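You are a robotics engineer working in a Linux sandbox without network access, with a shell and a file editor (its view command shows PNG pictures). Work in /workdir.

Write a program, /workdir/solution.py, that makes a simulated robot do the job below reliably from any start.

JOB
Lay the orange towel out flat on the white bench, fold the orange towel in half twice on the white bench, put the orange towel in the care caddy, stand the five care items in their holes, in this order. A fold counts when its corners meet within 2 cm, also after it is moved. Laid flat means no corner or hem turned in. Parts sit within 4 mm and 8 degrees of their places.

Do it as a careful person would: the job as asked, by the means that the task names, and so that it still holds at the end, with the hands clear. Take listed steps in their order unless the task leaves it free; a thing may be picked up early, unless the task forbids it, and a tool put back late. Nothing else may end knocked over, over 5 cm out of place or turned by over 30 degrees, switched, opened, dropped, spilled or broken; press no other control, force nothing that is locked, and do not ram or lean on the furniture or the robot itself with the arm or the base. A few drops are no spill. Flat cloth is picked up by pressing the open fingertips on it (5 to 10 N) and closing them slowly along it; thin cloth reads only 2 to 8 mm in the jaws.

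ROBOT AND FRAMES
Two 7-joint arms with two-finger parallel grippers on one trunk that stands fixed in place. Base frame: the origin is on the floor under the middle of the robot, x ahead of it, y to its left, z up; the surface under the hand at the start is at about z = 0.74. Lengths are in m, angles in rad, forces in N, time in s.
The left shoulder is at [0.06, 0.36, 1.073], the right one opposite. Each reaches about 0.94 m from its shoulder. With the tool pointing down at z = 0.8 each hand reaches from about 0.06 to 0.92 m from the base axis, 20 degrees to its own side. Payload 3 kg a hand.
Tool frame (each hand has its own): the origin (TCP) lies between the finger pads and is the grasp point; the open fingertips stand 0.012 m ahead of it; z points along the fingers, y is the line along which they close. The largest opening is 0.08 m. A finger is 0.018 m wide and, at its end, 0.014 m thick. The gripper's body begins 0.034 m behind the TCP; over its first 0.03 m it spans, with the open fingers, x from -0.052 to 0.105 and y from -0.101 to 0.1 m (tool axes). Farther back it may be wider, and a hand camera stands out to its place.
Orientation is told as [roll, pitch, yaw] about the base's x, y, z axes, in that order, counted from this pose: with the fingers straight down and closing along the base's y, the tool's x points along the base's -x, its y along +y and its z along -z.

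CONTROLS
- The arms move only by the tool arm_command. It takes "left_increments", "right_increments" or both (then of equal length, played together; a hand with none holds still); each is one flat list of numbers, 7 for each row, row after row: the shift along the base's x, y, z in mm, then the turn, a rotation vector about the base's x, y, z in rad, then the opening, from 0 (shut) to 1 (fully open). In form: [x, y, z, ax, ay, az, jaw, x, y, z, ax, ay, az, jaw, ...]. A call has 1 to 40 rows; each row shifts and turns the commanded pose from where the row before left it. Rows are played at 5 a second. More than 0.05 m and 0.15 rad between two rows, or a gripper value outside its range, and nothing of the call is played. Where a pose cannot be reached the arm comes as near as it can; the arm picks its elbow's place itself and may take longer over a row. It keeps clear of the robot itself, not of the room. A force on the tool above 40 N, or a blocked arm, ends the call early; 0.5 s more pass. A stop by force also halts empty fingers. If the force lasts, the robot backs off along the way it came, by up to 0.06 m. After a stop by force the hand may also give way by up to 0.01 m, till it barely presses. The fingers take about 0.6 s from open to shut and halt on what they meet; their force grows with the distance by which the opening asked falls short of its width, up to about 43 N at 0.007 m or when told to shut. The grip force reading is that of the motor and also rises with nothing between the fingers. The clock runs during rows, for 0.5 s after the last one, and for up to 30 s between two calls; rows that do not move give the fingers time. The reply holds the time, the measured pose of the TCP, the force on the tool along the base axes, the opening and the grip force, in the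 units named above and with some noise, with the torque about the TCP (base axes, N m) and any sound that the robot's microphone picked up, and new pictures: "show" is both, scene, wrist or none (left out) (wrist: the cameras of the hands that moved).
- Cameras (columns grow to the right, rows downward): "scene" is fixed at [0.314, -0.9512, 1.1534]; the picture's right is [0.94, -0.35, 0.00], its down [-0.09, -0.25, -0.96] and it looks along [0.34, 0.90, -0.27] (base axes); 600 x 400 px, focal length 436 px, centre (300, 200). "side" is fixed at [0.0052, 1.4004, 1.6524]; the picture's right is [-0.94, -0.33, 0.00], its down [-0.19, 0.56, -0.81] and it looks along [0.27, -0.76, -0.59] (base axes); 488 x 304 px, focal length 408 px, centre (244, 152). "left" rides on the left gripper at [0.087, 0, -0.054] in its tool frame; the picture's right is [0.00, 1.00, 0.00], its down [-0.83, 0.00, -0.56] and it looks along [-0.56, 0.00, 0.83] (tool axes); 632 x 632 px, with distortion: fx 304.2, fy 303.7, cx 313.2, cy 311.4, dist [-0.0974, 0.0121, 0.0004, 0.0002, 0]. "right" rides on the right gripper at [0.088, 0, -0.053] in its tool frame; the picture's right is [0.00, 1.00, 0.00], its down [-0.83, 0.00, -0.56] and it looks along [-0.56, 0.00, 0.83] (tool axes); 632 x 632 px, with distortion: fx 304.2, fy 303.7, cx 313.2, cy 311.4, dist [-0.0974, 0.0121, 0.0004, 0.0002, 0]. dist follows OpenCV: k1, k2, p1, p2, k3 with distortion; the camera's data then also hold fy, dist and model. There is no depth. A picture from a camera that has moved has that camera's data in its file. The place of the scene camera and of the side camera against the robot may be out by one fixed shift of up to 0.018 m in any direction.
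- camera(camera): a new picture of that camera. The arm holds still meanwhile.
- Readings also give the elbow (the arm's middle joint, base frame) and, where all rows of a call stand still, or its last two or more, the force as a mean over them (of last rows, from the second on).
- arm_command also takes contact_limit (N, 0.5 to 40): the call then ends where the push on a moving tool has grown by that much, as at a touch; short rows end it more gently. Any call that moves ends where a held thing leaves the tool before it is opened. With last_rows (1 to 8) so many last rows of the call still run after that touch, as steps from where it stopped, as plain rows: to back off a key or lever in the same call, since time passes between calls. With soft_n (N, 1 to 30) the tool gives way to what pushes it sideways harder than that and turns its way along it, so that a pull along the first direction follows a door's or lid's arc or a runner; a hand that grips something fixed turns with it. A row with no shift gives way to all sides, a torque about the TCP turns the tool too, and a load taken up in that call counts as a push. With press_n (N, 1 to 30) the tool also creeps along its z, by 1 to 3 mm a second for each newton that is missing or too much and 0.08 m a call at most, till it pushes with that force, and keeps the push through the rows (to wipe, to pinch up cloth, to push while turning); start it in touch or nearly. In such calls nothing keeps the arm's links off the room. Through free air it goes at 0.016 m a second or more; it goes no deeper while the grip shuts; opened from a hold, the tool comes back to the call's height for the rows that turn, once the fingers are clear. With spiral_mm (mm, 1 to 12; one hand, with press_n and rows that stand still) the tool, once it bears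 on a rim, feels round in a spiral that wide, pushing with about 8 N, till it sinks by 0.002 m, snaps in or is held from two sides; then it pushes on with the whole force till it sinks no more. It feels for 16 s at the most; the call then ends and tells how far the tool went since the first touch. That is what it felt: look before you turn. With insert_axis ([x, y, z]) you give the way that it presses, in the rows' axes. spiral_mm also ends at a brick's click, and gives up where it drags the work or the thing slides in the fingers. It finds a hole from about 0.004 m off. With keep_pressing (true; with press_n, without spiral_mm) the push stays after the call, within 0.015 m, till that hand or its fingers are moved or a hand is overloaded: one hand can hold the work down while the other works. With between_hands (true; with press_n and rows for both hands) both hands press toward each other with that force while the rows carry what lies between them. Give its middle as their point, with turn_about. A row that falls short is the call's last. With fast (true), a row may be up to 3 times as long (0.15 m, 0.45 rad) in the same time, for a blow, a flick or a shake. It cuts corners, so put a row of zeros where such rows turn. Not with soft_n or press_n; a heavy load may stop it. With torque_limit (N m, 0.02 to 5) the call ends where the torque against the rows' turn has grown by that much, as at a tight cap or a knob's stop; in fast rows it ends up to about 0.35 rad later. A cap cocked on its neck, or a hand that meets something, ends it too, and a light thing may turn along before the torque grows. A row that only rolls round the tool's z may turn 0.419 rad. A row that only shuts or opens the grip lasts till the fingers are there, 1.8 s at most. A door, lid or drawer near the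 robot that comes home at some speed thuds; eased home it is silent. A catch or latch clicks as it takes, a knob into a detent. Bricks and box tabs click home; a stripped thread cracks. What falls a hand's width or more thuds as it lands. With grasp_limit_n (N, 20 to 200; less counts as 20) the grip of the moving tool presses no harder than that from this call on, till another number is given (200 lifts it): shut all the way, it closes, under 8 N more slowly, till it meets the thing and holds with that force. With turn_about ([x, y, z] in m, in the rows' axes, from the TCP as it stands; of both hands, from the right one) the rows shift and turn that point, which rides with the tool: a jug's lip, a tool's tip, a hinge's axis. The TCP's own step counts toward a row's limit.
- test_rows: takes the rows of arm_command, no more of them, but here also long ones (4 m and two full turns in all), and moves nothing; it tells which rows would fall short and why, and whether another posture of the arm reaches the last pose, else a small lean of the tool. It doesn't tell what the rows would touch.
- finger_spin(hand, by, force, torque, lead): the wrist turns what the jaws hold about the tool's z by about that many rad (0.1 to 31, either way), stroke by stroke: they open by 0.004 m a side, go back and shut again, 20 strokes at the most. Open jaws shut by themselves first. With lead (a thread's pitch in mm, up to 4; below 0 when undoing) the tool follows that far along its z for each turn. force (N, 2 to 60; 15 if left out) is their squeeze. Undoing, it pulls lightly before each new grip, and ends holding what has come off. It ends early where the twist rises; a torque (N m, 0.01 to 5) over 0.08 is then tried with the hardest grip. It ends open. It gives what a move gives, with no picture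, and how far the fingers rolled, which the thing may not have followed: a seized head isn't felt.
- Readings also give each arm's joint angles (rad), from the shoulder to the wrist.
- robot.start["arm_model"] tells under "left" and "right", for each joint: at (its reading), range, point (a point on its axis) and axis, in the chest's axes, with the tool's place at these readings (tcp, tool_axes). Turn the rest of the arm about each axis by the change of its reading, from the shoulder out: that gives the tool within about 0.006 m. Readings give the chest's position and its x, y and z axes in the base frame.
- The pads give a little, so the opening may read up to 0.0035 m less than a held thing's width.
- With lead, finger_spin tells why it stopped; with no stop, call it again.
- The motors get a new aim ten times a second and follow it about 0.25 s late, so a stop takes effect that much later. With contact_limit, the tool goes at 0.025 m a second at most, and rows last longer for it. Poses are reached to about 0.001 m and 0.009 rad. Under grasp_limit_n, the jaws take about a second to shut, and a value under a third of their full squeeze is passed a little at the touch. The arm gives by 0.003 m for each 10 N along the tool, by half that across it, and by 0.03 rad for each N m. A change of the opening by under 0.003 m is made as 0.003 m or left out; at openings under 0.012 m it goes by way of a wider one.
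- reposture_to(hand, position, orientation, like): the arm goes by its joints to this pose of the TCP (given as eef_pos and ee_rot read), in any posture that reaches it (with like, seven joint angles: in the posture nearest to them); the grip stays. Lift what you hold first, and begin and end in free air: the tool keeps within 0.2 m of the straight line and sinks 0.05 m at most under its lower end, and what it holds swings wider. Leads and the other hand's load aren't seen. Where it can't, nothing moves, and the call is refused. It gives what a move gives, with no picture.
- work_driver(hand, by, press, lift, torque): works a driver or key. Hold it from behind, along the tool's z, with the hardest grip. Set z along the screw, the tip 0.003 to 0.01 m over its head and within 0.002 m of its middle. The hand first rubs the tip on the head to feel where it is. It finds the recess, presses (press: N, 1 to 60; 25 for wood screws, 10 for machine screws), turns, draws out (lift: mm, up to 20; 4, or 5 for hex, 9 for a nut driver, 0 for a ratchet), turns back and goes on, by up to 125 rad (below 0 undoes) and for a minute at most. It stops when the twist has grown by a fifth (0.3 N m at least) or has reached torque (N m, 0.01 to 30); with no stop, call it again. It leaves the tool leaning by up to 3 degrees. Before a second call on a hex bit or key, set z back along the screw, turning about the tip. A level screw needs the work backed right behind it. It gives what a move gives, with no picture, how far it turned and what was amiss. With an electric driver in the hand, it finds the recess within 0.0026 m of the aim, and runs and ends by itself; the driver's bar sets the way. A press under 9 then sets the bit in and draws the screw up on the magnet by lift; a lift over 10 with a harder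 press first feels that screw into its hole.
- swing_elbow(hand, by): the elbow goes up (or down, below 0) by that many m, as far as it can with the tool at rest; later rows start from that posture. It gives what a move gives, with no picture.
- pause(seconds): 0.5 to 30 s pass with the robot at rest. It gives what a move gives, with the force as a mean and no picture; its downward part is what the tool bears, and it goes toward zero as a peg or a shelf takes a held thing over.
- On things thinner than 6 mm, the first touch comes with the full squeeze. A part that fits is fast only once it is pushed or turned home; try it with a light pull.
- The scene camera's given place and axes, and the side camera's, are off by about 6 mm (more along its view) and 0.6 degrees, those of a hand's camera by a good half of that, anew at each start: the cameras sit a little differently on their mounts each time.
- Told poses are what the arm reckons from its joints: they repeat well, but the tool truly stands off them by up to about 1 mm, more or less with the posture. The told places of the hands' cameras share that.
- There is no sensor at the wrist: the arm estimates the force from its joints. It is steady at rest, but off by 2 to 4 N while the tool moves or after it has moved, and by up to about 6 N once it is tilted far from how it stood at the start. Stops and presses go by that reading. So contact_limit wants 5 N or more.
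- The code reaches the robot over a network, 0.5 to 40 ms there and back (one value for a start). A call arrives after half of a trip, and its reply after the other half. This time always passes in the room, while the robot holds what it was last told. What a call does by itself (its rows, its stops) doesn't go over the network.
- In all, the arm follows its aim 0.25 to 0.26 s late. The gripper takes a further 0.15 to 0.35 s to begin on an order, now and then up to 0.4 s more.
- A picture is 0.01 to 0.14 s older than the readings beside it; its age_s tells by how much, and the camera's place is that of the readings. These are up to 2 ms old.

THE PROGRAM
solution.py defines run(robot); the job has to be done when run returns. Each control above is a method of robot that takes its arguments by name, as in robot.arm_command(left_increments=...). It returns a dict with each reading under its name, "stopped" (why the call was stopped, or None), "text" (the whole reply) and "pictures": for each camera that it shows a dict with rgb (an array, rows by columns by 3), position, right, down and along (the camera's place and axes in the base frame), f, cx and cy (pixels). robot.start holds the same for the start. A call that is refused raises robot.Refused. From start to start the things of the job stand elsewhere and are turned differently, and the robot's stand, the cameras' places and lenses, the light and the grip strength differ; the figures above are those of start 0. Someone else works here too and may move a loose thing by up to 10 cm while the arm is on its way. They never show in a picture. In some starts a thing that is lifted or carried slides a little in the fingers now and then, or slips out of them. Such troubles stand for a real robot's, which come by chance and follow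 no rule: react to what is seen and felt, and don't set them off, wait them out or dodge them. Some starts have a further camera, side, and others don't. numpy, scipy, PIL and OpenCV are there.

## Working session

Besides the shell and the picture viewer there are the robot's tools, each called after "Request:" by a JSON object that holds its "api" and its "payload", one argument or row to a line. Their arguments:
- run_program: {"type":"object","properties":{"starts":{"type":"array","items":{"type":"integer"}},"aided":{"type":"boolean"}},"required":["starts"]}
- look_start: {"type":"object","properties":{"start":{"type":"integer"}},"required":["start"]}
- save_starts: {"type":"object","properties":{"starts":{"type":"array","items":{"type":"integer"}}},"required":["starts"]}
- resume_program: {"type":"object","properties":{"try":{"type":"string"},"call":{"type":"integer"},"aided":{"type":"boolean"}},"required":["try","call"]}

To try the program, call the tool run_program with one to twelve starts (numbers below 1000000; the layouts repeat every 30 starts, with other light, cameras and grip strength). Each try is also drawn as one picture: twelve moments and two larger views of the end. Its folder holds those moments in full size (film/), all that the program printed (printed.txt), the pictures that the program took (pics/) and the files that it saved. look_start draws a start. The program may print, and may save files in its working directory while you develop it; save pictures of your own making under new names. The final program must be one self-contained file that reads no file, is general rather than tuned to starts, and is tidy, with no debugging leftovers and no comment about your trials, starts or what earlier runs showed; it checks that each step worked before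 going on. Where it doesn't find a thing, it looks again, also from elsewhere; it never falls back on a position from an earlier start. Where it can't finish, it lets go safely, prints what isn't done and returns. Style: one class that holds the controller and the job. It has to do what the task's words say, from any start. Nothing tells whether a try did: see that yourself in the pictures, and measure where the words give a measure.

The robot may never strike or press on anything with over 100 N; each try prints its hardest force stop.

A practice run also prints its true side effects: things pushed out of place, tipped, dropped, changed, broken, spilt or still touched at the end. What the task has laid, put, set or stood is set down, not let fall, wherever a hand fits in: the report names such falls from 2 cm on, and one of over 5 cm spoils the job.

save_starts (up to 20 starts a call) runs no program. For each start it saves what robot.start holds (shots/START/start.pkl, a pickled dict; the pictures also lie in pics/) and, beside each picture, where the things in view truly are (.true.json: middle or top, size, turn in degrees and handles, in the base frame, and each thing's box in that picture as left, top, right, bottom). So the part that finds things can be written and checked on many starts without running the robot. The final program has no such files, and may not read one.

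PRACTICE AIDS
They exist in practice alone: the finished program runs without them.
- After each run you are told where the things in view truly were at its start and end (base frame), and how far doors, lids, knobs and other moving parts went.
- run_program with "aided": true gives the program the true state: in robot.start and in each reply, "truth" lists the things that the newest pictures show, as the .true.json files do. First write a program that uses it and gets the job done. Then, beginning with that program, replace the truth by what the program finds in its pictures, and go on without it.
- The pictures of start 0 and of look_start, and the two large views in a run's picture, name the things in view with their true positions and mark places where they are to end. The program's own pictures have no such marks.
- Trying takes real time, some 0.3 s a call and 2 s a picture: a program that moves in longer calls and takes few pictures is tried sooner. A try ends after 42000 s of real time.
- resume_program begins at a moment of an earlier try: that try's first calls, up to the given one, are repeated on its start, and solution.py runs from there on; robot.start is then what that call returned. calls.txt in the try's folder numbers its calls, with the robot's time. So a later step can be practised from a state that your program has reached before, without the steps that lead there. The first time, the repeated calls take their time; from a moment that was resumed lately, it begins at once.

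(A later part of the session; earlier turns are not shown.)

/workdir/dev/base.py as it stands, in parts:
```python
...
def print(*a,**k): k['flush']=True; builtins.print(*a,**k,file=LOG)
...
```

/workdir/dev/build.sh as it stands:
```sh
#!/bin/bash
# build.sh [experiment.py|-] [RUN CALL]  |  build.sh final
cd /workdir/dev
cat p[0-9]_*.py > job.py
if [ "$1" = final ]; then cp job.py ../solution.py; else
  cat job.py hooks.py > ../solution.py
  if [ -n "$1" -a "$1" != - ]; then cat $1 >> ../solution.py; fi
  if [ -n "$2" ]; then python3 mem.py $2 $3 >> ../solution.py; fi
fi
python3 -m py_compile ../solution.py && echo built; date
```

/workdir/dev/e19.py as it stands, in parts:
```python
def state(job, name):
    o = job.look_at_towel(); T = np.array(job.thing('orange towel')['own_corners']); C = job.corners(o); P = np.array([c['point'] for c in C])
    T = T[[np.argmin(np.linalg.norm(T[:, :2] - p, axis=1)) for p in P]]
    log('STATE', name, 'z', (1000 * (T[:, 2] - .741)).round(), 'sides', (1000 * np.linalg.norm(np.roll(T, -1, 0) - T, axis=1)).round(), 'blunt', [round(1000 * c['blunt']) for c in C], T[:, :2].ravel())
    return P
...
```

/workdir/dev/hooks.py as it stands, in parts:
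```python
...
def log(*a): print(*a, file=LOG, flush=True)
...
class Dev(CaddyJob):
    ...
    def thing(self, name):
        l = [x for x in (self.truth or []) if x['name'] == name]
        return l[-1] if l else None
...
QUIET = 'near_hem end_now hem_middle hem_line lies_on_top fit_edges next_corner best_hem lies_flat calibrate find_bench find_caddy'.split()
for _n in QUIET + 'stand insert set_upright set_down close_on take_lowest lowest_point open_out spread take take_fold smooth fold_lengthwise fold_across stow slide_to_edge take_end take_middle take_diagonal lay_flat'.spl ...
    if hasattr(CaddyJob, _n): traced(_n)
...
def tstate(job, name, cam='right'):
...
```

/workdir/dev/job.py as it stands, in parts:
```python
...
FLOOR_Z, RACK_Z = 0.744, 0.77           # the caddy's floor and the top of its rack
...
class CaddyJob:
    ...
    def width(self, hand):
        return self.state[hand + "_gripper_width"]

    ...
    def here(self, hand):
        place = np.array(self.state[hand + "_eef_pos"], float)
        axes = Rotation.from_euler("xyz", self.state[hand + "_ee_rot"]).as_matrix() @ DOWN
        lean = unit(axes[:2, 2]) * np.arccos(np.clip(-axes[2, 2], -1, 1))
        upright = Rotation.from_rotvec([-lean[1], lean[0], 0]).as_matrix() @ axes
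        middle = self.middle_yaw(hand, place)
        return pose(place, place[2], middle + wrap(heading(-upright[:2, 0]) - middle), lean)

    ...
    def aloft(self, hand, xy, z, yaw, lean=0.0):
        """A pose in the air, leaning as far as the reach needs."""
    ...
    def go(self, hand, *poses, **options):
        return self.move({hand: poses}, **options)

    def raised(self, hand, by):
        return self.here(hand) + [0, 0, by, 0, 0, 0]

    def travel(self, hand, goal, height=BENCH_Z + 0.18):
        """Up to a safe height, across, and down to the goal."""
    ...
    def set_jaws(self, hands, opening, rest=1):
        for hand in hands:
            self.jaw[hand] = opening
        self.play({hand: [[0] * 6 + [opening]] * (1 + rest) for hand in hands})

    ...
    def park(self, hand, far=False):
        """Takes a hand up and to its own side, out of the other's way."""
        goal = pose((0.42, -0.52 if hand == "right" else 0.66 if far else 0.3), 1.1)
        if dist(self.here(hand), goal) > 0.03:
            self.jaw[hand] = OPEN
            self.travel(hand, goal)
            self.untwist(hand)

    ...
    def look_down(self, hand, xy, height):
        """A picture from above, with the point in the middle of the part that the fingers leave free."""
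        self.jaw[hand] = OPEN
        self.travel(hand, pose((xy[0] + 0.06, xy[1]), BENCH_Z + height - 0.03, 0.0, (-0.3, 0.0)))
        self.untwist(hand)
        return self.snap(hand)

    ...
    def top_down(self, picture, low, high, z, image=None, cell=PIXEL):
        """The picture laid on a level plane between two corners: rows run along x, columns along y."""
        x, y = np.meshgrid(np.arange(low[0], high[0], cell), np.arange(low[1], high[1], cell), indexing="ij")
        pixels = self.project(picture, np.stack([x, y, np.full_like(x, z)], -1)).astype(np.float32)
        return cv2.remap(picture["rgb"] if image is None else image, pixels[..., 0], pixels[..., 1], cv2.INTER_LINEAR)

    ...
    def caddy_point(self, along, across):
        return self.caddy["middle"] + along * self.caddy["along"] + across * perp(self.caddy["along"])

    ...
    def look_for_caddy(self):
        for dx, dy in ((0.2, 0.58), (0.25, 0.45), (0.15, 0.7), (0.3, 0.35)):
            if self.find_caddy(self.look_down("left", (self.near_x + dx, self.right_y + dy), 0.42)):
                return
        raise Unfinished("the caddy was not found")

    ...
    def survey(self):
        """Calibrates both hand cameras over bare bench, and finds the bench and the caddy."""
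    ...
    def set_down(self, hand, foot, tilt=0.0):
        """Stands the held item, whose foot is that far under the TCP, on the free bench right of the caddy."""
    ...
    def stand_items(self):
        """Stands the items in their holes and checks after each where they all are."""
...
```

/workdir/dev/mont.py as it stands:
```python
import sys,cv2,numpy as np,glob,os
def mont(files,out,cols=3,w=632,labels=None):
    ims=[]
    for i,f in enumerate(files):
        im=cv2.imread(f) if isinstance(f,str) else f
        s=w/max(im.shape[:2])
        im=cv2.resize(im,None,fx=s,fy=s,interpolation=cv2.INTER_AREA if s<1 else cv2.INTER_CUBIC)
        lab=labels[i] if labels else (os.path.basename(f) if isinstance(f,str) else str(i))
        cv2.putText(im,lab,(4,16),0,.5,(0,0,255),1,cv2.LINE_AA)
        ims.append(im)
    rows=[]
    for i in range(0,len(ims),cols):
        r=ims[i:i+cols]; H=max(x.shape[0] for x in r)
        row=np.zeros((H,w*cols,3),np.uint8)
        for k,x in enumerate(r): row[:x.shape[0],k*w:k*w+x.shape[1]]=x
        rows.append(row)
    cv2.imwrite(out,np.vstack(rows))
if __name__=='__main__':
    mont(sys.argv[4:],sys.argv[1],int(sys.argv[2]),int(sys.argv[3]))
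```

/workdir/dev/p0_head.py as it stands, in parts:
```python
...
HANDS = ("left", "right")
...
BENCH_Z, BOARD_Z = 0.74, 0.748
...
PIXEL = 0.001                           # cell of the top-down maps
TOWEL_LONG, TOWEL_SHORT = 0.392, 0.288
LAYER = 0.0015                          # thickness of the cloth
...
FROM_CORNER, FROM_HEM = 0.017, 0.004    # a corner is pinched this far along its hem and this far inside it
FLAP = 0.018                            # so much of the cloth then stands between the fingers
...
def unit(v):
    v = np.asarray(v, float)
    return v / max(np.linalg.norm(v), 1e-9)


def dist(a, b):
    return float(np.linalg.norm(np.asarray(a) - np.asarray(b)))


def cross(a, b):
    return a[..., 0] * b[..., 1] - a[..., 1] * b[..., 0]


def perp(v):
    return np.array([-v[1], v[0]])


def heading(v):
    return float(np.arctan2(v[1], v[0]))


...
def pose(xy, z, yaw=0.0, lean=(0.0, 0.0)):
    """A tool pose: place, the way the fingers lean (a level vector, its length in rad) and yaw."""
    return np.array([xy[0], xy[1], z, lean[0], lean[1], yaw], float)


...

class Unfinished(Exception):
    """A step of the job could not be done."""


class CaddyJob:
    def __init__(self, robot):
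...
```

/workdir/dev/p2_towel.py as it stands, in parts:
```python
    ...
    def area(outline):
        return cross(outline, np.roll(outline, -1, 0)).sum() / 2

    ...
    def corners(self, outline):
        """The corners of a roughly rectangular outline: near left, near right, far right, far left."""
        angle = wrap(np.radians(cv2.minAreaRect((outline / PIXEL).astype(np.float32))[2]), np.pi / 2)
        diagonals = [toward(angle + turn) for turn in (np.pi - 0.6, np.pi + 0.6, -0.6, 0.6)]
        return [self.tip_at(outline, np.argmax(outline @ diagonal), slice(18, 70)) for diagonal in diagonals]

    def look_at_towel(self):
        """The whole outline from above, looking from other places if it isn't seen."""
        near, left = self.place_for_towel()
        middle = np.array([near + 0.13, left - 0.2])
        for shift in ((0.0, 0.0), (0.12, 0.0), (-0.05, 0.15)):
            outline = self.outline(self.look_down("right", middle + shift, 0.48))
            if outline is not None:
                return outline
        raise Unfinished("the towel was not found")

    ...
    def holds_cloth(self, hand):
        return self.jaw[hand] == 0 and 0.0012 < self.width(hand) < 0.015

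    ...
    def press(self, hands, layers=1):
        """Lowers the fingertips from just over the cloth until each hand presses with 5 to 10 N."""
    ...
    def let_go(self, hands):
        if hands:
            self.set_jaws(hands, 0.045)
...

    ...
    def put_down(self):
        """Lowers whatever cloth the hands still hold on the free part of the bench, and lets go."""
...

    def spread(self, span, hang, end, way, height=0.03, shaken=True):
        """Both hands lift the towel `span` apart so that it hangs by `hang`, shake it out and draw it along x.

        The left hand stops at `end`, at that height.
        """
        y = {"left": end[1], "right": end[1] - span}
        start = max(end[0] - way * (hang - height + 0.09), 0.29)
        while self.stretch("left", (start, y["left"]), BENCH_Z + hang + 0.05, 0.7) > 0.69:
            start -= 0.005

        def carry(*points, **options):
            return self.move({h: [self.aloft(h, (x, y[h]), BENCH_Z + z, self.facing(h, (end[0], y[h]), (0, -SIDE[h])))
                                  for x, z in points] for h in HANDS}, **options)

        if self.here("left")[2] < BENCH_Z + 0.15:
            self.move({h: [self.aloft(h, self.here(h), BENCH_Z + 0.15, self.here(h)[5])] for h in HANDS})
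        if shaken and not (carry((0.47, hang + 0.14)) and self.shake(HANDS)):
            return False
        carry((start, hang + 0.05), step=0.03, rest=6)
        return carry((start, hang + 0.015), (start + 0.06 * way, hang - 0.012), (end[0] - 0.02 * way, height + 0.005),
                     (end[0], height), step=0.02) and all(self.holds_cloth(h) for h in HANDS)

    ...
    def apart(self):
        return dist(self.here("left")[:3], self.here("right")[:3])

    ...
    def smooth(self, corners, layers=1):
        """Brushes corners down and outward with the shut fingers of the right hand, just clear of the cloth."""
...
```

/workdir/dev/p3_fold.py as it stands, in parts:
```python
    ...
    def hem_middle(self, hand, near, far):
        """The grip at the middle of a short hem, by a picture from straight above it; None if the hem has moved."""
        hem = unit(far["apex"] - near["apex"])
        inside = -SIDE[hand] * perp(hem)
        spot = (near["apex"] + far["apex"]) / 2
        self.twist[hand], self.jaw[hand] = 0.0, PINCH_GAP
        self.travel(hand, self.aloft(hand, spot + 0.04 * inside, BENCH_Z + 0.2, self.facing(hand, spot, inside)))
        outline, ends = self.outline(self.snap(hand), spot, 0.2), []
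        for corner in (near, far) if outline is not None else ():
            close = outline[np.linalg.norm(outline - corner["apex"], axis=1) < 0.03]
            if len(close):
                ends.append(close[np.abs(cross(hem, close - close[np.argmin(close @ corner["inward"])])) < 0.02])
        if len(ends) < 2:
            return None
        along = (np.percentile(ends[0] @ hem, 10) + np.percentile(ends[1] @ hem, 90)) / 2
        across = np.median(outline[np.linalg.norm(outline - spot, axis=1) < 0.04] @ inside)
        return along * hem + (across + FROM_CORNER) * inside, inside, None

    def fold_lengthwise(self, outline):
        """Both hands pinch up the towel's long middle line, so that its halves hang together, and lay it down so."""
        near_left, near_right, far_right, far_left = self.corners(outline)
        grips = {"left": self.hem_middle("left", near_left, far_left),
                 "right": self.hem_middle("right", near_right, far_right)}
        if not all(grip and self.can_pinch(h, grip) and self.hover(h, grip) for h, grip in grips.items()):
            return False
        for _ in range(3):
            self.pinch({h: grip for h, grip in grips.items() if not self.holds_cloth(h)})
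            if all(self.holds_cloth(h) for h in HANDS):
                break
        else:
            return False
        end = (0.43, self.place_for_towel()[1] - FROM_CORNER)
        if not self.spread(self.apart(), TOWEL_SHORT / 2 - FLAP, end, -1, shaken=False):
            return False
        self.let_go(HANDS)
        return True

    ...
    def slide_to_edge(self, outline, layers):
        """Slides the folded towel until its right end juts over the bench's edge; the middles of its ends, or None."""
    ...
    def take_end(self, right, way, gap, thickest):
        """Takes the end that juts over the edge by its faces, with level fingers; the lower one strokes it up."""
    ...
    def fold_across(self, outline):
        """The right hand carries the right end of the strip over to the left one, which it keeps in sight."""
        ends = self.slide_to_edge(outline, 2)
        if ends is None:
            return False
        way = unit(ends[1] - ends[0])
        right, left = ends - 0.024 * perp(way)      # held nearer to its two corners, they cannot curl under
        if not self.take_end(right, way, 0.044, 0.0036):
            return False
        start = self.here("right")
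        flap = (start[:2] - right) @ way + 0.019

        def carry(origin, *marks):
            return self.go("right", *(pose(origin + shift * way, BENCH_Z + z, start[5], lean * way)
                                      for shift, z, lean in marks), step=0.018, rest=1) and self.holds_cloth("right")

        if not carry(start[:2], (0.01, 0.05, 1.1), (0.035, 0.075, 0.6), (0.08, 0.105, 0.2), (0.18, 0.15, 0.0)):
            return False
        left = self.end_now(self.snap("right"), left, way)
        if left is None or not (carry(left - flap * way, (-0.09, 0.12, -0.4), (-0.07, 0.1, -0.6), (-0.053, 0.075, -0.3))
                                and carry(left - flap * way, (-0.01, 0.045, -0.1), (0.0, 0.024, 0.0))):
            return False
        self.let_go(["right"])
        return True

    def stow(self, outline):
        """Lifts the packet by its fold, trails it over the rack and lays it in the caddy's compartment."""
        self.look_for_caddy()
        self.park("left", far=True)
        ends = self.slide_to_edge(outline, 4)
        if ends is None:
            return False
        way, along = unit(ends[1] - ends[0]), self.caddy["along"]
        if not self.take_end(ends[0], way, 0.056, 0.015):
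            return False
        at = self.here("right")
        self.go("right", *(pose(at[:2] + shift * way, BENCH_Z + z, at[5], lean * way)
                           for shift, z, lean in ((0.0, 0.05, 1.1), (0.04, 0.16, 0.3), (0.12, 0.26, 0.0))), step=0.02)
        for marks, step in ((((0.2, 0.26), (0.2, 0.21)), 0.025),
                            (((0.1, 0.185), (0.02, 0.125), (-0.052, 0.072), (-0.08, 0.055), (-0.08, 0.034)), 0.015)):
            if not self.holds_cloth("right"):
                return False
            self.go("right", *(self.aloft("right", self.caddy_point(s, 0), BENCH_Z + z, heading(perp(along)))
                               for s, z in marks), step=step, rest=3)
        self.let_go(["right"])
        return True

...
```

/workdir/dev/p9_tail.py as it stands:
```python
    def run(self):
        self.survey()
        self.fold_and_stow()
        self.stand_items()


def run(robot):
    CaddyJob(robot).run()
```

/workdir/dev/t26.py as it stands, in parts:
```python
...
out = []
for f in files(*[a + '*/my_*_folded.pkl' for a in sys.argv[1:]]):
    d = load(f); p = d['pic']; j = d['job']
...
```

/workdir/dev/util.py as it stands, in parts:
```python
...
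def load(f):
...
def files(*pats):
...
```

View /workdir/v/a.png

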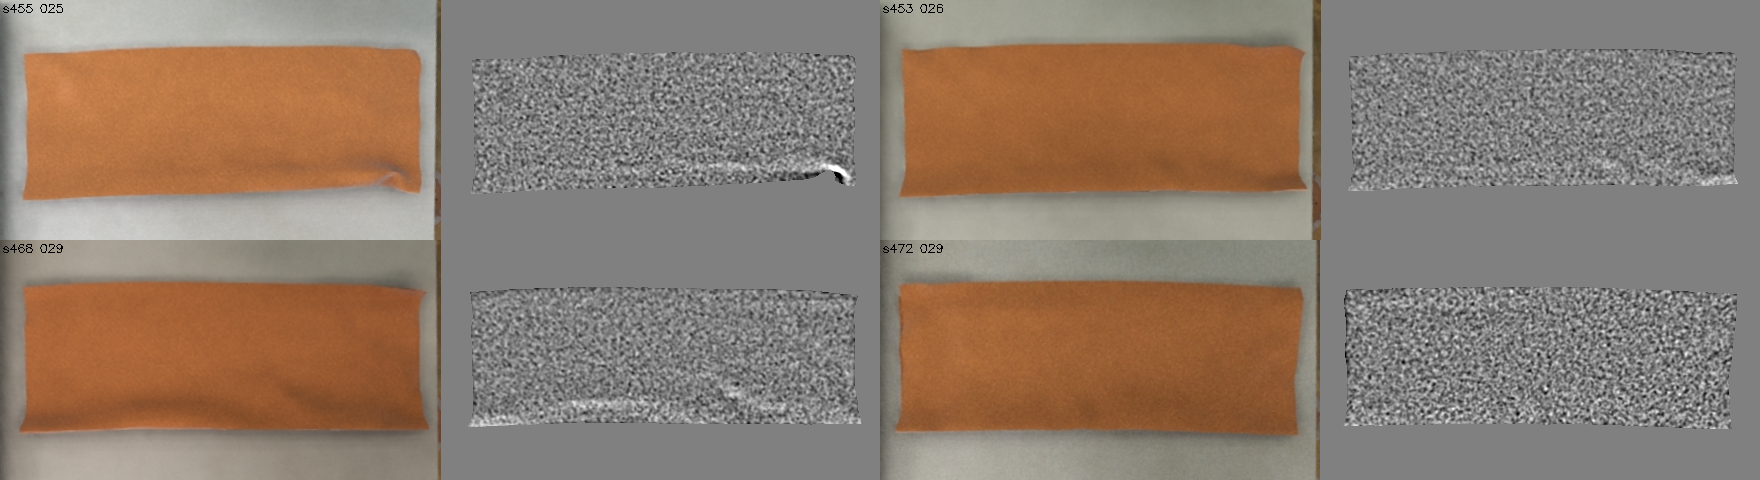

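```bash
cd /workdir/dev; cp p3_fold.py old_p3_v2.txt; python3 - <<'EOF'
s = open('p3_fold.py').read()
s = s.replace("""        return along * hem + (across + FROM_CORNER) * inside, inside, None""",
"""        return (along + 0.003) * hem + (across + FROM_CORNER) * inside, inside, None""")
s = s.replace("self.spread(self.apart(), TOWEL_SHORT / 2 - FLAP, end, -1, shaken=False)", "self.spread(self.apart(), TOWEL_SHORT / 2 - 0.006, end, -1)")
s = s.replace("@ way + 0.019", "@ way + 0.015")
i = s.index("    def stow(self, outline):")
s = s[:i] + '''    def lift_packet(self, outline):
        """Takes the twice folded towel by its fold and lifts it until its four layers hang straight."""
        ends = self.slide_to_edge(outline, 4)
        if ends is None:
            return False
        way = unit(ends[1] - ends[0])
        if not self.take_end(ends[0], way, 0.056, 0.015):
            return False
        at = self.here("right")
        self.go("right", *(pose(at[:2] + shift * way, BENCH_Z + z, at[5], lean * way)
                           for shift, z, lean in ((0.0, 0.05, 1.1), (0.04, 0.16, 0.3), (0.12, 0.26, 0.0))), step=0.02)
        return self.holds_cloth("right")

    def trail_packet(self, end, way, floor):
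        """Lays the hanging packet by drawing it along `way`, first over something `floor` high, its fold to `end`."""
        for marks, step in ((((0.28, 0.26), (0.28, 0.18 + floor)), 0.025),
                            (((0.18, 0.155 + floor), (0.1, 0.11 + floor / 2), (0.028, 0.072), (0.0, 0.055), (0.0, 0.034)), 0.015)):
            self.go("right", *(self.aloft("right", end - back * way, BENCH_Z + z, heading(-perp(way)) + np.pi * (not floor))
                               for back, z in marks), step=step, rest=3)
            if not self.holds_cloth("right"):
                return False
        self.let_go(["right"])
        return True

    def straighten(self, outline):
        """Lets the packet hang, so that a corner that has flopped over falls straight, and lays it on the bench again."""
        return self.lift_packet(outline) and self.trail_packet(
            np.array([self.here("right")[0], self.right_y + 0.03]), np.array([0.0, -1.0]), 0.0)

    def stow(self, outline):
        """Lifts the packet by its fold, trails it over the rack and lays it in the caddy's compartment."""
        self.look_for_caddy()
        self.park("left", far=True)
        return self.lift_packet(outline) and self.trail_packet(self.caddy_point(-0.08, 0), -self.caddy["along"], 0.03)

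    def plain(self, picture, outline, z, margin):
        """Whether the towel's top shows no hem or fold farther than `margin` inside its outline."""
        low, high = outline.min(0) - 0.01, outline.max(0) + 0.01
        shade = np.log(self.top_down(picture, low, high, z)[..., 0].astype(np.float32) + 4)
        lines = np.abs(cv2.GaussianBlur(shade, (0, 0), 2.5) - cv2.GaussianBlur(shade, (0, 0), 1.2))
        cloth = cv2.fillPoly(np.zeros(shade.shape, np.uint8), [np.rint((outline - low)[:, ::-1] / PIXEL).astype(np.int32)], 1)
        inside = lines[PIXEL * cv2.distanceTransform(cloth, cv2.DIST_L2, 3) > margin]
        return (inside > max(0.035, 8 * np.median(inside))).sum() < 12

    def inspect(self, folds):
        """The outline of the folded towel if it has about the right size, else None; and whether its edges meet."""
        z = BENCH_Z + LAYER * 2 * folds
        self.park("left")
        picture = self.look_down("right", self.look_at_towel().mean(0), 0.3)
        outline = self.outline(picture, z=z)
        if outline is None:
            return None, False
        sides = PIXEL * np.sort(cv2.minAreaRect((outline / PIXEL).astype(np.float32))[1])
        excess, fill = sides - [TOWEL_SHORT / 2, TOWEL_LONG / folds], self.area(outline) / sides.prod()
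        if np.abs(excess).max() > 0.03 or fill < 0.85:
            return None, False
        return outline, np.abs(excess).max() < 0.018 and fill > 0.9 and self.plain(picture, outline, z, 0.026 / folds)

    def in_compartment(self, outline):
        offsets = outline - self.caddy_point(-0.03, 0)
        return max(np.abs(offsets @ self.caddy["along"]).max() - 0.01, np.abs(cross(self.caddy["along"], offsets)).max()) < 0.116

    def fold_and_stow(self):
        """Takes the towel from flat to stowed; False where a step doesn't pass its check."""
        if not self.fold_lengthwise(self.lay_flat()):
            return False
        outline, neat = self.inspect(1)
        if not (neat and self.fold_across(outline)):
            return False
        outline, neat = self.inspect(2)
        for _ in range(2):
            if outline is not None and not neat:
                outline, neat = self.inspect(2) if self.straighten(outline) else (None, False)
        if not (neat and self.stow(outline)):
            return False
        outline, neat = self.inspect(2)
        return neat and self.in_compartment(outline)
'''
open('p3_fold.py', 'w').write(s)
s = open('p2_towel.py').read()
s = s.replace("height=0.03, shaken=True):", "height=0.03):").replace("if shaken and not (carry", "if not (carry")
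open('p2_towel.py', 'w').write(s)
open('p9_tail.py', 'w').write('''
    # ------------------------------------------------------------------ the job

    def withdraw(self):
        """Sets down whatever the hands still hold and takes them clear of the bench."""
        if self.caddy is not None:
            for hand in HANDS:
                if self.jaw[hand] == 0 and self.width(hand) > 0.015:
                    self.set_down(hand, 0.085)
            self.put_down()
        for hand in HANDS:
            self.park(hand, far=True)

    def run(self):
        to_do = ["lay the towel flat, fold it twice and put it in the caddy", "stand the care items in their holes"]
        try:
            self.survey()
            if not any(self.fold_and_stow() for _ in range(6)):
                raise RuntimeError("the folds did not come out neat")
            del to_do[0]
            self.stand_items()
            print("Done: the folded towel is in the caddy and the five care items stand in their holes.")
        except (RuntimeError, self.robot.Refused) as reason:
            print(f"Not done: {'; '.join(to_do)} ({reason}).")
        with suppress(self.robot.Refused):
            self.withdraw()


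def run(robot):
    CaddyJob(robot).run()
''')
s = open('p0_head.py').read()
s = s.replace('''class Unfinished(Exception):
    """A step of the job could not be done."""


''', '')
open('p0_head.py', 'w').write(s)
EOF
sed -i 's/raise Unfinished(/raise RuntimeError(/' p[0-9]_*.py
sed -i "s/fold_lengthwise fold_across stow/fold_lengthwise fold_across stow straighten inspect lift_packet/" hooks.py
cat > e31.py <<'EOF'
def watch(job):
    lf, fo = Dev.lay_flat, Dev.inspect
    def lay_flat(self):
        o = lf(self); tstate(self, 'flat', None); print('flat at %.0f' % self.state['time_s']); return o
    def inspect(self, folds):
        o, neat = fo(self, folds); tstate(self, 'fold%d' % folds, None); e = -1
        if self.thing('orange towel') and getattr(self, 'T0', None):
            T = np.array(self.thing('orange towel')['own_corners'])[self.T0]
            e = max(dist(T[a], T[b]) for a, b in (((0, 3), (1, 2)) if folds == 1 else combinations(range(4), 2)))
        log('CHECK', folds, 'worst %.0f' % (1000 * e), o is not None, neat); print('folds', folds, 'worst %.0f' % (1000 * e), 'neat' if neat else 'untidy' if o is not None else 'bad')
        return o, neat
    Dev.lay_flat, Dev.inspect = lay_flat, inspect
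EOF
cat e31.py > e32.py; cat >> e32.py <<'EOF'
def experiment(job):
    watch(job); job.fold_and_stow()
    # pat the corner stack
    o = job.look_at_towel(); c = job.corners(o) if False else None
    T = np.array(job.thing('orange towel')['own_corners']); m = T[:, :2].mean(0)
    a = job.caddy['along']; inward = unit(-a + np.sign(cross(a, job.caddy_point(-0.03, 0) - m)) * perp(a))
    spot = m + 0.018 * inward
    job.jaw['right'] = 0.0; yaw = heading(perp(a))
    job.travel('right', job.aloft('right', spot, BENCH_Z + 0.08, yaw)); job.go('right', job.aloft('right', spot, BENCH_Z + 0.036, yaw), step=0.02, rest=1)
    job.press(['right'], 6); job.set_jaws(['right'], 0.0, rest=5); job.go('right', job.raised('right', 0.08), step=0.02)
    job.inspect(2)
EOF
grep -n "< lay_flat" ../runs/062_start45[14]/log.txt; cat mem.py; cat ../runs/062_start454/log.txt | grep -n "look_at\|PIC" | sed -n '24,30p' | cut -c1-60
```

```text
../runs/062_start451/log.txt:303:< lay_flat <(1355, 2)> t=516 #228 real=1238
../runs/062_start454/log.txt:229:< lay_flat <(1364, 2)> t=377 #169 real=917
import sys,glob,pickle
# mem.py RUN CALL : memory of the last picture taken up to that call
run,call=sys.argv[1],int(sys.argv[2]); best=None
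for f in sorted(glob.glob('/workdir/runs/%s/my_*.pkl'%run)):
    m=pickle.load(open(f,'rb'))['mem']
    if best is None or m['calls']<=call: best=m
print('MEM = %r\nCALLS = %d'%(pickle.dumps(best),call))
193:   PIC 24 #142 left take ([[0.439, -0.385, 0.743], [0.70
194:   PIC 25 #143 right take ([[0.439, -0.385, 0.743], [0.7
213:   PIC 26 #159 right lay_flat ([[0.718, -0.383, 0.742], 
226:   PIC 27 #169 right lay_flat ([[0.718, -0.383, 0.742], 
233:   PIC 28 #171 left hem_middle ([[0.718, -0.383, 0.742],
236:   PIC 29 #173 right hem_middle ([[0.718, -0.383, 0.742]
256:   PIC 30 #189 right folded ([[0.556, -0.392, 0.742], [0
```

```bash
cd /workdir/dev; python3 - <<'EOF'
s = open('p3_fold.py').read()
i, j = s.index("    def trail_packet("), s.index("    def plain(")
s = s[:i] + '''    def trail_packet(self, end, way, yaw, floor):
        """Lays the hanging packet by drawing its fold along `way` to `end`, first over something `floor` high."""
        over = ((0.28, 0.26), (0.28, 0.18 + floor))
        down = ((0.18, 0.155 + floor), (0.1, 0.11 + floor / 2), (0.028, 0.072), (0.0, 0.055), (0.0, 0.034))
        for marks, step in ((over, 0.025), (down, 0.015)):
            self.go("right", *(self.aloft("right", end - back * way, BENCH_Z + z, yaw) for back, z in marks), step=step, rest=3)
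            if not self.holds_cloth("right"):
                return False
        self.let_go(["right"])
        return True

    def straighten(self, outline):
        """Lets the packet hang, so that a corner that has flopped over falls straight, and lays it on the bench again."""
        end = np.array([outline[:, 0].mean(), self.right_y + 0.03])
        return self.lift_packet(outline) and self.trail_packet(end, np.array([0.0, -1.0]), 0.0, 0.0)

    def stow(self, outline):
        """Lifts the packet by its fold, trails it over the rack and lays it in the caddy's compartment."""
        self.look_for_caddy()
        self.park("left", far=True)
        end, along = self.caddy_point(-0.08, 0), self.caddy["along"]
        return self.lift_packet(outline) and self.trail_packet(end, -along, heading(perp(along)), RACK_Z - BENCH_Z)

''' + s[j:]
open('p3_fold.py', 'w').write(s)
EOF
./build.sh e32.py 062_start454 169
```

```text
built
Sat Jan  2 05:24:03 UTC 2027
```

Request:
{"api": "resume_program", "payload": {
  "try": "062_start454",
  "call": 169,
  "aided": true
}}

```text
start 454: the program ran to its end; ended at 595 s after 113 calls; force stops 0; side effects: none; picture: runs/063_start454/film.png
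truly, at the start (base frame, m): orange towel middle [0.442, -0.176, 0.763], its own corners [[0.517, -0.247, 0.748], [0.443, -0.202, 0.741], [0.473, -0.061, 0.757], [0.424, -0.243, 0.744]], 17% lying open; white bench top [0.64, 0.179, 0.74], turned 90.0 degrees; care caddy top [0.415, 0.154, 0.744], turned 90.0 degrees; green solution bottle middle [0.492, 0.349, 0.794], turned -90.0 degrees; mini whitener bottle middle [0.283, 0.355, 0.788], turned 175.0 degrees; round dauber brush middle [0.552, 0.349, 0.79], turned -90.0 degrees; suede eraser middle [0.428, 0.349, 0.779], turned -90.0 degrees; cedar block middle [0.366, 0.349, 0.775], turned -90.0 degrees; stock board middle [0.43, 0.349, 0.744], turned -90.0 degrees; care caddy middle [0.445, 0.154, 0.758], turned -90.0 degrees; folded grey shorts middle [0.436, 0.579, 0.764], turned -89.0 degrees; folded black shorts middle [0.428, 0.576, 0.748], turned -91.0 degrees
truly, at the end (base frame, m): orange towel middle [0.429, 0.152, 0.748], its own corners [[0.525, 0.218, 0.747], [0.524, 0.212, 0.745], [0.528, 0.221, 0.75], [0.529, 0.219, 0.748]], 26% lying open; white bench top [0.64, 0.179, 0.74], turned 90.0 degrees; care caddy top [0.415, 0.154, 0.744], turned 90.0 degrees; green solution bottle middle [0.492, 0.349, 0.794], turned -90.0 degrees; mini whitener bottle middle [0.283, 0.355, 0.788], turned 175.0 degrees; round dauber brush middle [0.552, 0.349, 0.79], turned -90.0 degrees; suede eraser middle [0.428, 0.349, 0.779], turned -90.0 degrees; cedar block middle [0.366, 0.349, 0.775], turned -90.0 degrees; care caddy middle [0.445, 0.154, 0.758], turned -90.0 degrees; stock board middle [0.43, 0.349, 0.744], turned -90.0 degrees; folded grey shorts middle [0.436, 0.579, 0.764], turned -89.0 degrees
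flat at 404
folds 1 worst 9 neat
folds 2 worst 22 neat
folds 2 worst 12 neat
folds 2 worst 11 neat
```

```bash
cd /workdir/runs; ls -d 06*; grep -h "^STATE\|^CHECK\|^> str\|^< str" 063_start454/log.txt | cut -d'|' -f1; cd ../dev; sed -i 's/my_\*_folded.pkl/my_*_inspect.pkl/' t25.py t26.py; python3 t25.py 4 063
```

```text
060_start428
061_start428
062_start450
062_start451
062_start452
062_start453
062_start454
062_start455
062_start456
062_start458
062_start463
062_start468
062_start470
062_start472
063_start454
STATE flat L [-295    7    5]=295 R [-288   -1   10]=288 in [   6 -395    6]=395 out [  -1 -387    1]=387 z [ 5 11  1  0] w 79.8 79.4 
STATE fold1 L [-8  3 -2]=9 R [-7  0 -4]=8 in [   1 -398    0]=398 out [   0 -395    2]=395 z [0 0 4 2] w 79.8 79.8 
CHECK 1 worst 9 True True
STATE fold2 L [-8  3  0]=9 R [-14  -4  15]=21 in [-6 -6 17]=19 out [0 1 2]=2 z [ 0 17  2  0] w 79.8 80.2 
CHECK 2 worst 22 True True
STATE fold2 L [-1  2  3]=4 R [-1 -6 -2]=6 in [-4 -9 -6]=12 out [-4 -1 -1]=4 z [10  4  6  7] w 79.8 79.4 
CHECK 2 worst 12 True True
STATE fold2 L [-1  2  2]=3 R [-1 -6 -2]=6 in [-4 -9 -5]=11 out [-4 -1 -1]=4 z [9 4 6 7] w 79.8 80.2 
CHECK 2 worst 11 True True
1
```

View /workdir/v/a.png

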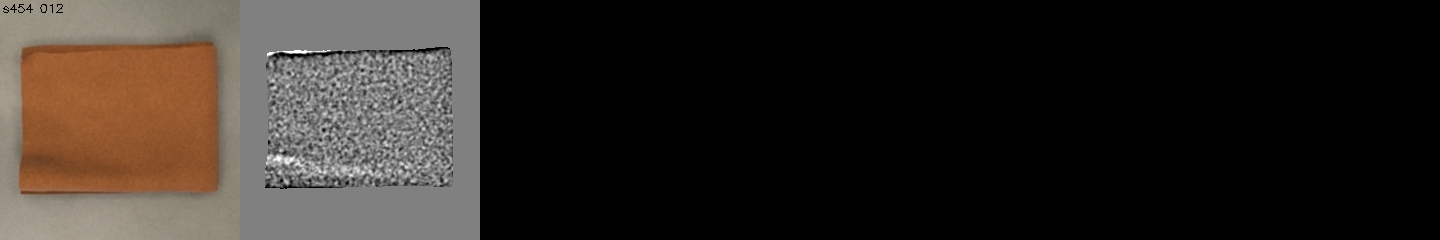

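```bash
cd /workdir/runs; python3 - <<'EOF'
import glob,re,ast,numpy as np
for f in sorted(glob.glob('062_start*/log.txt')):
    L=open(f).read().split('\n'); last=None; out=[]
    for i,l in enumerate(L):
        if ' PIC ' in l and 'lay_flat' in l:
            z=np.round(1000*(np.array(ast.literal_eval(l[l.index('('):])[0])[:,2]-.741)).astype(int)
            if last is not None and sm: out.append('%s->%s'%(last,z))
            last=z; sm=False
        if l.startswith('> smooth'): sm=True
    print(f[9:12],*out)
EOF
```

```text
450 [ 1 11  0  0]->[1 9 0 0]
451 [ 0 10  0 25]->[ 0 11  0 27] [ 4 11  0 25]->[ 4 11  0 22] [ 4 11  0 30]->[ 2 11  0 21]
452 [0 0 0 4]->[0 0 0 4]
453 [ 7 15  5  6]->[ 4 13  5  6]
454 [6 0 0 4]->[3 0 0 4] [ 1 13  5  0]->[ 1 11  5  0]
455 [ 0  0  0 12]->[0 0 0 9]
456 [3 0 0 7]->[2 0 0 7]
458 [ 0  2  0 23]->[ 0  0  0 19]
463 [ 0 12  0  9]->[ 2 15  0  9] [ 2 14  0  8]->[ 2 10  1  8]
468 [ 0  7 14  0]->[ 0  4 11  0] [14  0  0 23]->[10  0  0 18]
470 [7 0 4 0]->[4 0 3 0]
472 [0 8 0 0]->[0 8 0 0]
```

```bash
cd /workdir/dev; python3 - <<'EOF'
s = open('p3_fold.py').read()
s = s.replace("(along + 0.003) * hem", "(along + 0.002) * hem")
s = s.replace('''        if not (neat and self.fold_across(outline)):
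            return False
''', '''        if not neat:
            return False
        self.smooth(self.corners(outline)[2:], 2)
        if not self.fold_across(outline):
            return False
''')
s = s.replace('''        if not (neat and self.stow(outline)):
            return False
''', '''        if not neat:
            return False
        self.smooth(self.corners(outline)[3:], 4)
        if not self.stow(outline):
            return False
''')
open('p3_fold.py', 'w').write(s)
EOF
cd ../runs; n=$(grep -n "^> stand " 062_start455/log.txt | head -1 | cut -d: -f1); tail -n +$n 062_start455/log.txt | grep -v "^      #\|fit_edges\|PIC" | cut -c1-230 | head -90
```

```text
> stand green 
> close_on left green [ 0.494  0.249  0.834  0.     0.    -0.785] 
      TEXT ['stopped in row 1 (left hand): the force on the tool passed its limit at 40 N (the readings are from after the stop); the commanded pose is now the measured one']
< close_on True t=452 #230 real=1158
> insert left green 
      TEXT ["stopped in row 8 (left hand): the force on the tool changed by as much as was asked; the commanded pose now lies on the row's line, as far along as the tool got"]
< insert True t=463 #236 real=1173
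< stand True t=463 #236 real=1173
ERRS gree[ 2  0 -3] mini[ 1  1 -2] ceda[ 1  2 -4] sued[1 1 0] roun[ 3  0 -3] CADDY False
> stand mini 
> close_on right mini [0.285 0.225 0.824 0.    0.    1.963] 
< close_on True t=488 #250 real=1193
> insert right mini 
      TEXT ["stopped in row 8 (right hand): the force on the tool changed by as much as was asked; the commanded pose now lies on the row's line, as far along as the tool got"]
< insert True t=498 #256 real=1205
< stand True t=498 #256 real=1205
ERRS gree[ 1  1 -1] mini[ 3  0 -3] ceda[ 1  2 -2] sued[1 1 1] roun[1 0 0] CADDY False
> stand cedar 
> close_on left cedar [0.368 0.249 0.797 0.    0.    0.017] 
< close_on True t=519 #269 real=1223
> insert left cedar 
      TEXT ["stopped in row 5 (left hand): the force on the tool changed by as much as was asked; the commanded pose now lies on the row's line, as far along as the tool got"]
      TEXT ['the left tool went since the first touch: [-0.0033, -0.001, -0.0233]', 'stopped in row 10 (left hand): it sank and bears again, or is held from two sides; the commanded pose is now the measured one']
< insert True t=537 #277 real=1249
< stand True t=537 #277 real=1249
ERRS gree[1 1 0] mini[2 1 0] ceda[ 2  0 -4] sued[2 1 2] roun[ 3  1 -4] CADDY False
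> stand suede 
> close_on left suede [ 0.416  0.258  0.802  0.     0.    -1.222] 
< close_on True t=556 #289 real=1266
> insert left suede 
      TEXT ["stopped in row 8 (left hand): the force on the tool changed by as much as was asked; the commanded pose now lies on the row's line, as far along as the tool got"]
< insert True t=566 #295 real=1279
< stand True t=566 #295 real=1279
ERRS gree[ 0  1 -1] mini[2 1 1] ceda[ 1 -3 -6] sued[1 2 0] roun[1 1 1] CADDY False
> stand round 
> close_on left round [ 0.554  0.248  0.819  0.     0.    -1.178] 
< close_on True t=584 #307 real=1295
> insert left round 
      TEXT ["stopped in row 4 (left hand): the force on the tool changed by as much as was asked; the commanded pose now lies on the row's line, as far along as the tool got"]
      TEXT ['the left tool went since the first touch: [0.0011, -0.0037, -0.0019]']
      TEXT ["stopped in row 5 (left hand): the force on the tool changed by as much as was asked; the commanded pose now lies on the row's line, as far along as the tool got"]
      TEXT ['the left tool went since the first touch: [0.0022, -0.0049, -0.003]']
< insert False t=634 #319 real=1374
> set_down left 0.0710 
      TEXT ["stopped in row 8 (left hand): the force on the tool changed by as much as was asked; the commanded pose now lies on the row's line, as far along as the tool got"]
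< set_down None t=643 #324 real=1383
< stand False t=643 #324 real=1383
ERRS gree[ 2  0 -1] mini[ 3 -1 -3] ceda[ 3 -3 -9] sued[ 2  1 -3] roun[208 165   7] CADDY False
> stand round 
> close_on left round [ 0.547 -0.002  0.814  0.     0.    -2.356] 
< close_on False t=667 #337 real=1402
< stand False t=667 #337 real=1402
ERRS gree[ 3  0 -6] mini[ 3  0 -1] ceda[  3  -6 -11] sued[ 2  0 -1] roun[209 165   2] CADDY False
> stand round 
> close_on left round [0.547 0.012 0.811 0.    0.    0.   ] 
      TEXT ["stopped in row 6 (left hand): the force on the tool changed by as much as was asked; the commanded pose now lies on the row's line, as far along as the tool got"]
< close_on False t=687 #349 real=1421
< stand False t=687 #349 real=1421
ERRS gree[ 0  2 -4] mini[1 2 1] ceda[ 1 -2 -8] sued[0 3 0] roun[208 168   6] CADDY False
> stand round 
> close_on left round [ 0.547 -0.002  0.813  0.     0.    -2.356] 
< close_on False t=706 #362 real=1437
< stand False t=706 #362 real=1437
ERRS gree[1 1 0] mini[ 3 -1 -3] ceda[  3  -4 -10] sued[ 1  0 -1] roun[209 165   5] CADDY False
> stand round 
> close_on left round [0.547 0.013 0.812 0.    0.    0.   ] 
< close_on False t=728 #375 real=1455
< stand False t=728 #375 real=1455
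ERRS gree[ 3  0 -6] mini[ 3  0 -1] ceda[  3  -4 -11] sued[ 0  3 -1] roun[209 164   1] CADDY False
> stand round 
> close_on left round [ 0.547 -0.003  0.811  0.     0.    -1.963] 
      TEXT ["stopped in row 7 (left hand): the force on the tool changed by as much as was asked; the commanded pose now lies on the row's line, as far along as the tool got"]
< close_on False t=745 #387 real=1471
< stand False t=745 #387 real=1471
ERRS gree[ 2  0 -1] mini[ 4  0 -5] ceda[  4  -4 -10] sued[ 2  0 -3] roun[209 164   3] CADDY False
Traceback (most recent call last):
  File "solution.py", line 1430, in run
    globals().get('experiment', Dev.run)(job)
    ~~~~~~~~~~~~~~~~~~~~~~~~~~~~~~~~~~~~^^^^^
  File "solution.py", line 1455, in experiment
    job.run()
    ~~~~~~~^^
  File "solution.py", line 1353, in run
    self.stand_items()
    ~~~~~~~~~~~~~~~~^^
  File "solution.py", line 1343, in stand_items
    raise Unfinished("not in its hole: " + ", ".join(item.name for item in left))
<run_path>.Unfinished: not in its hole: round dauber brush

END {mount: {left: [ 0.003 -0.003  0.   ], right: [ 0.005  0.002 -0.002]}, near_x: 0.2460, right_y: -0.5080, caddy: {middle: [0.446 0.055], along: [ 1. -0.]}}
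```

```bash
cd /workdir/runs; grep "^      #\(22[89]\|23[01]\|30[3-9]\|31[0-9]\|32[0-4]\) " 062_start455/log.txt | sed 's/ Q .*//' | cut -c7-170; grep "PIC" 062_start455/log.txt | awk '{print $2,$3,$4,$5}' | tail -n +58 | head -12 | tr '\n' ';'; cat ../dev/show.py; ls 062_start455/film | head -20
```

```text
#228 t=449.9 l[ 0.493  0.249  0.833  0.     0.003 -0.786] F[1.0, 1.2, -0.7] w0.0430 g0 {'contact_limit': 8}
#229 t=451.0 l[ 0.494  0.249  0.834  0.     0.003 -0.786] F[1.2, 1.9, 0.5] w0.0182 g44 
#230 t=452.1 l[ 0.493  0.249  0.869  0.     0.003 -0.786] F[0.6, 0.4, -2.6] w0.0182 g44 
#231 t=454.5 l[ 0.51  -0.022  0.937 -0.002  0.    -1.572] F[0.3, 0.5, -1.2] w0.0182 g44 
#304 t=579.2 l[ 0.554  0.249  0.85  -0.002 -0.001 -1.18 ] F[0.9, 1.5, 1.8] w0.0408 g0 
#305 t=581.1 l[ 0.554  0.247  0.818 -0.002 -0.001 -1.18 ] F[2.2, -0.4, 0.6] w0.0408 g0 {'contact_limit': 8}
#306 t=582.5 l[ 0.554  0.248  0.818  0.005 -0.003 -1.18 ] F[-0.7, 1.3, -1.9] w0.0198 g44 
#307 t=583.6 l[ 0.554  0.248  0.854  0.005 -0.003 -1.178] F[0.7, 0.2, -1.7] w0.0198 g44 
#308 t=585.9 l[ 0.509 -0.019  0.921 -0.005 -0.002 -1.569] F[1.0, 2.1, 0.9] w0.0198 g44 
#310 t=588.2 l[ 0.571  0.053  0.849  0.002  0.003 -1.571] F[1.0, 1.2, -2.2] w0.0198 g44 
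#311 t=589.6 l[ 0.572  0.053  0.838  0.002  0.003 -1.571] F[2.4, -0.1, 0.0] w0.0198 g44 {'contact_limit': 6}
#312 t=592.1 l[ 0.572  0.052  0.838  0.005  0.005 -1.571] F[0.7, 0.8, 7.1] w0.0198 g44 {'press_n': 8}
#313 t=608.9 l[ 0.573  0.049  0.836  0.002  0.002 -1.571] F[1.4, -0.1, 6.2] w0.0198 g45 {'press_n': 8, 'spiral_mm': 4}
#314 t=610.0 l[ 0.572  0.05   0.862  0.002  0.002 -1.571] F[1.9, -0.2, -0.1] w0.0198 g45 
#315 t=611.9 l[ 0.571  0.053  0.85   0.002  0.002 -1.571] F[-0.3, 0.5, 0.6] w0.0198 g44 
#316 t=613.5 l[ 0.571  0.053  0.836  0.002  0.002 -1.571] F[2.4, 1.7, -0.3] w0.0198 g44 {'contact_limit': 6}
#317 t=616.0 l[ 0.572  0.053  0.836  0.     0.002 -1.571] F[0.1, 0.8, 8.1] w0.0198 g44 {'press_n': 8}
#318 t=632.7 l[ 0.574  0.048  0.834  0.009 -0.007 -1.609] F[1.2, -1.9, 7.1] w0.0198 g44 {'press_n': 8, 'spiral_mm': 7}
#319 t=633.8 l[ 0.573  0.049  0.859 -0.    -0.004 -1.609] F[1.3, 0.7, -1.6] w0.0198 g44 
#320 t=636.3 l[ 0.347 -0.144  0.941  0.005 -0.001 -2.632] F[1.4, 1.2, -2.1] w0.0198 g44 
#321 t=637.9 l[ 0.346 -0.145  0.831 -0.004 -0.    -2.623] F[0.7, 2.0, 0.8] w0.0198 g44 
#322 t=640.0 l[ 0.345 -0.146  0.806 -0.004 -0.    -2.623] F[-0.5, -0.2, -0.9] w0.0198 g44 {'contact_limit': 6}
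#323 t=641.1 l[ 0.345 -0.146  0.806 -0.004 -0.    -2.623] F[-0.6, -0.3, -0.7] w0.0338 g0 
#324 t=643.0 l[ 0.345 -0.145  0.906 -0.004 -0.    -2.622] F[-0.8, 1.5, -1.4] w0.0338 g0 
58 #285 left look_at_item;59 #291 left insert;60 #297 left find_items;61 #299 left find_items;62 #301 left find_items;63 #303 left look_at_item;64 #309 left insert;65 #326 left find_items;66 #328 left find_items;67 #330 left find_items;68 #332 left look_at_item;69 #339 left find_items;from util import *
# show.py cols w [o] patterns : raw pictures, or top-down with tips when 'o' is given
a=sys.argv[3:]; o=a[0]=='o'; ims=[];lab=[]
for f in files(*a[o:]):
    if f.endswith('.png'): ims.append(cv2.imread(f)); lab.append(f[-30:]); continue
    d=load(f); im=d['pic']['rgb']; j=d['job']
    if o and j.caddy:
        low=np.array([j.near_x-.02,j.right_y-.03]); im=j.top_down(d['pic'],low,low+[.62,.56],.742).copy()
        px=lambda p:tuple(int(v) for v in ((np.array(p[:2])-low)*1000)[::-1])
        ol=j.outline(d['pic'])
        if ol is not None:
            for t in j.tips(ol):
                cv2.circle(im,px(t['point']),7,(0,255,0) if t['clean'] else (0,0,255),1)
        if 'orange towel' in d['T']:
            for c in d['T']['orange towel']['own_corners']: cv2.circle(im,px(c),2,(0,0,0),-1)
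    ims.append(im[:,:,::-1].copy()); lab.append(d['name'])
mont(ims,'/workdir/v/a.png',int(sys.argv[1]),int(sys.argv[2]),lab); print(len(ims))
00_0s.png
01_37s.png
02_61s.png
03_99s.png
04_143s.png
05_178s.png
06_250s.png
07_310s.png
08_434s.png
09_609s.png
10_676s.png
11_754s.png
```

```bash
cd /workdir/dev; python3 show.py 3 520 '062_start455/my_06[3458]*' '062_start452/my_*insert*' >/dev/null; python3 - <<'EOF'
from util import *
ims=[];lab=[]
for f in files('062_start455/my_06[3458]*')+[files('062_start%d/my_*insert*'%s)[-1] for s in (452,456)]:
    d=load(f); ims.append(d['pic']['rgb'][:,:,::-1].copy()); lab.append(d['name'])
mont(ims,'/workdir/v/a.png',3,500,lab)
EOF
```

```text
(no output)
```

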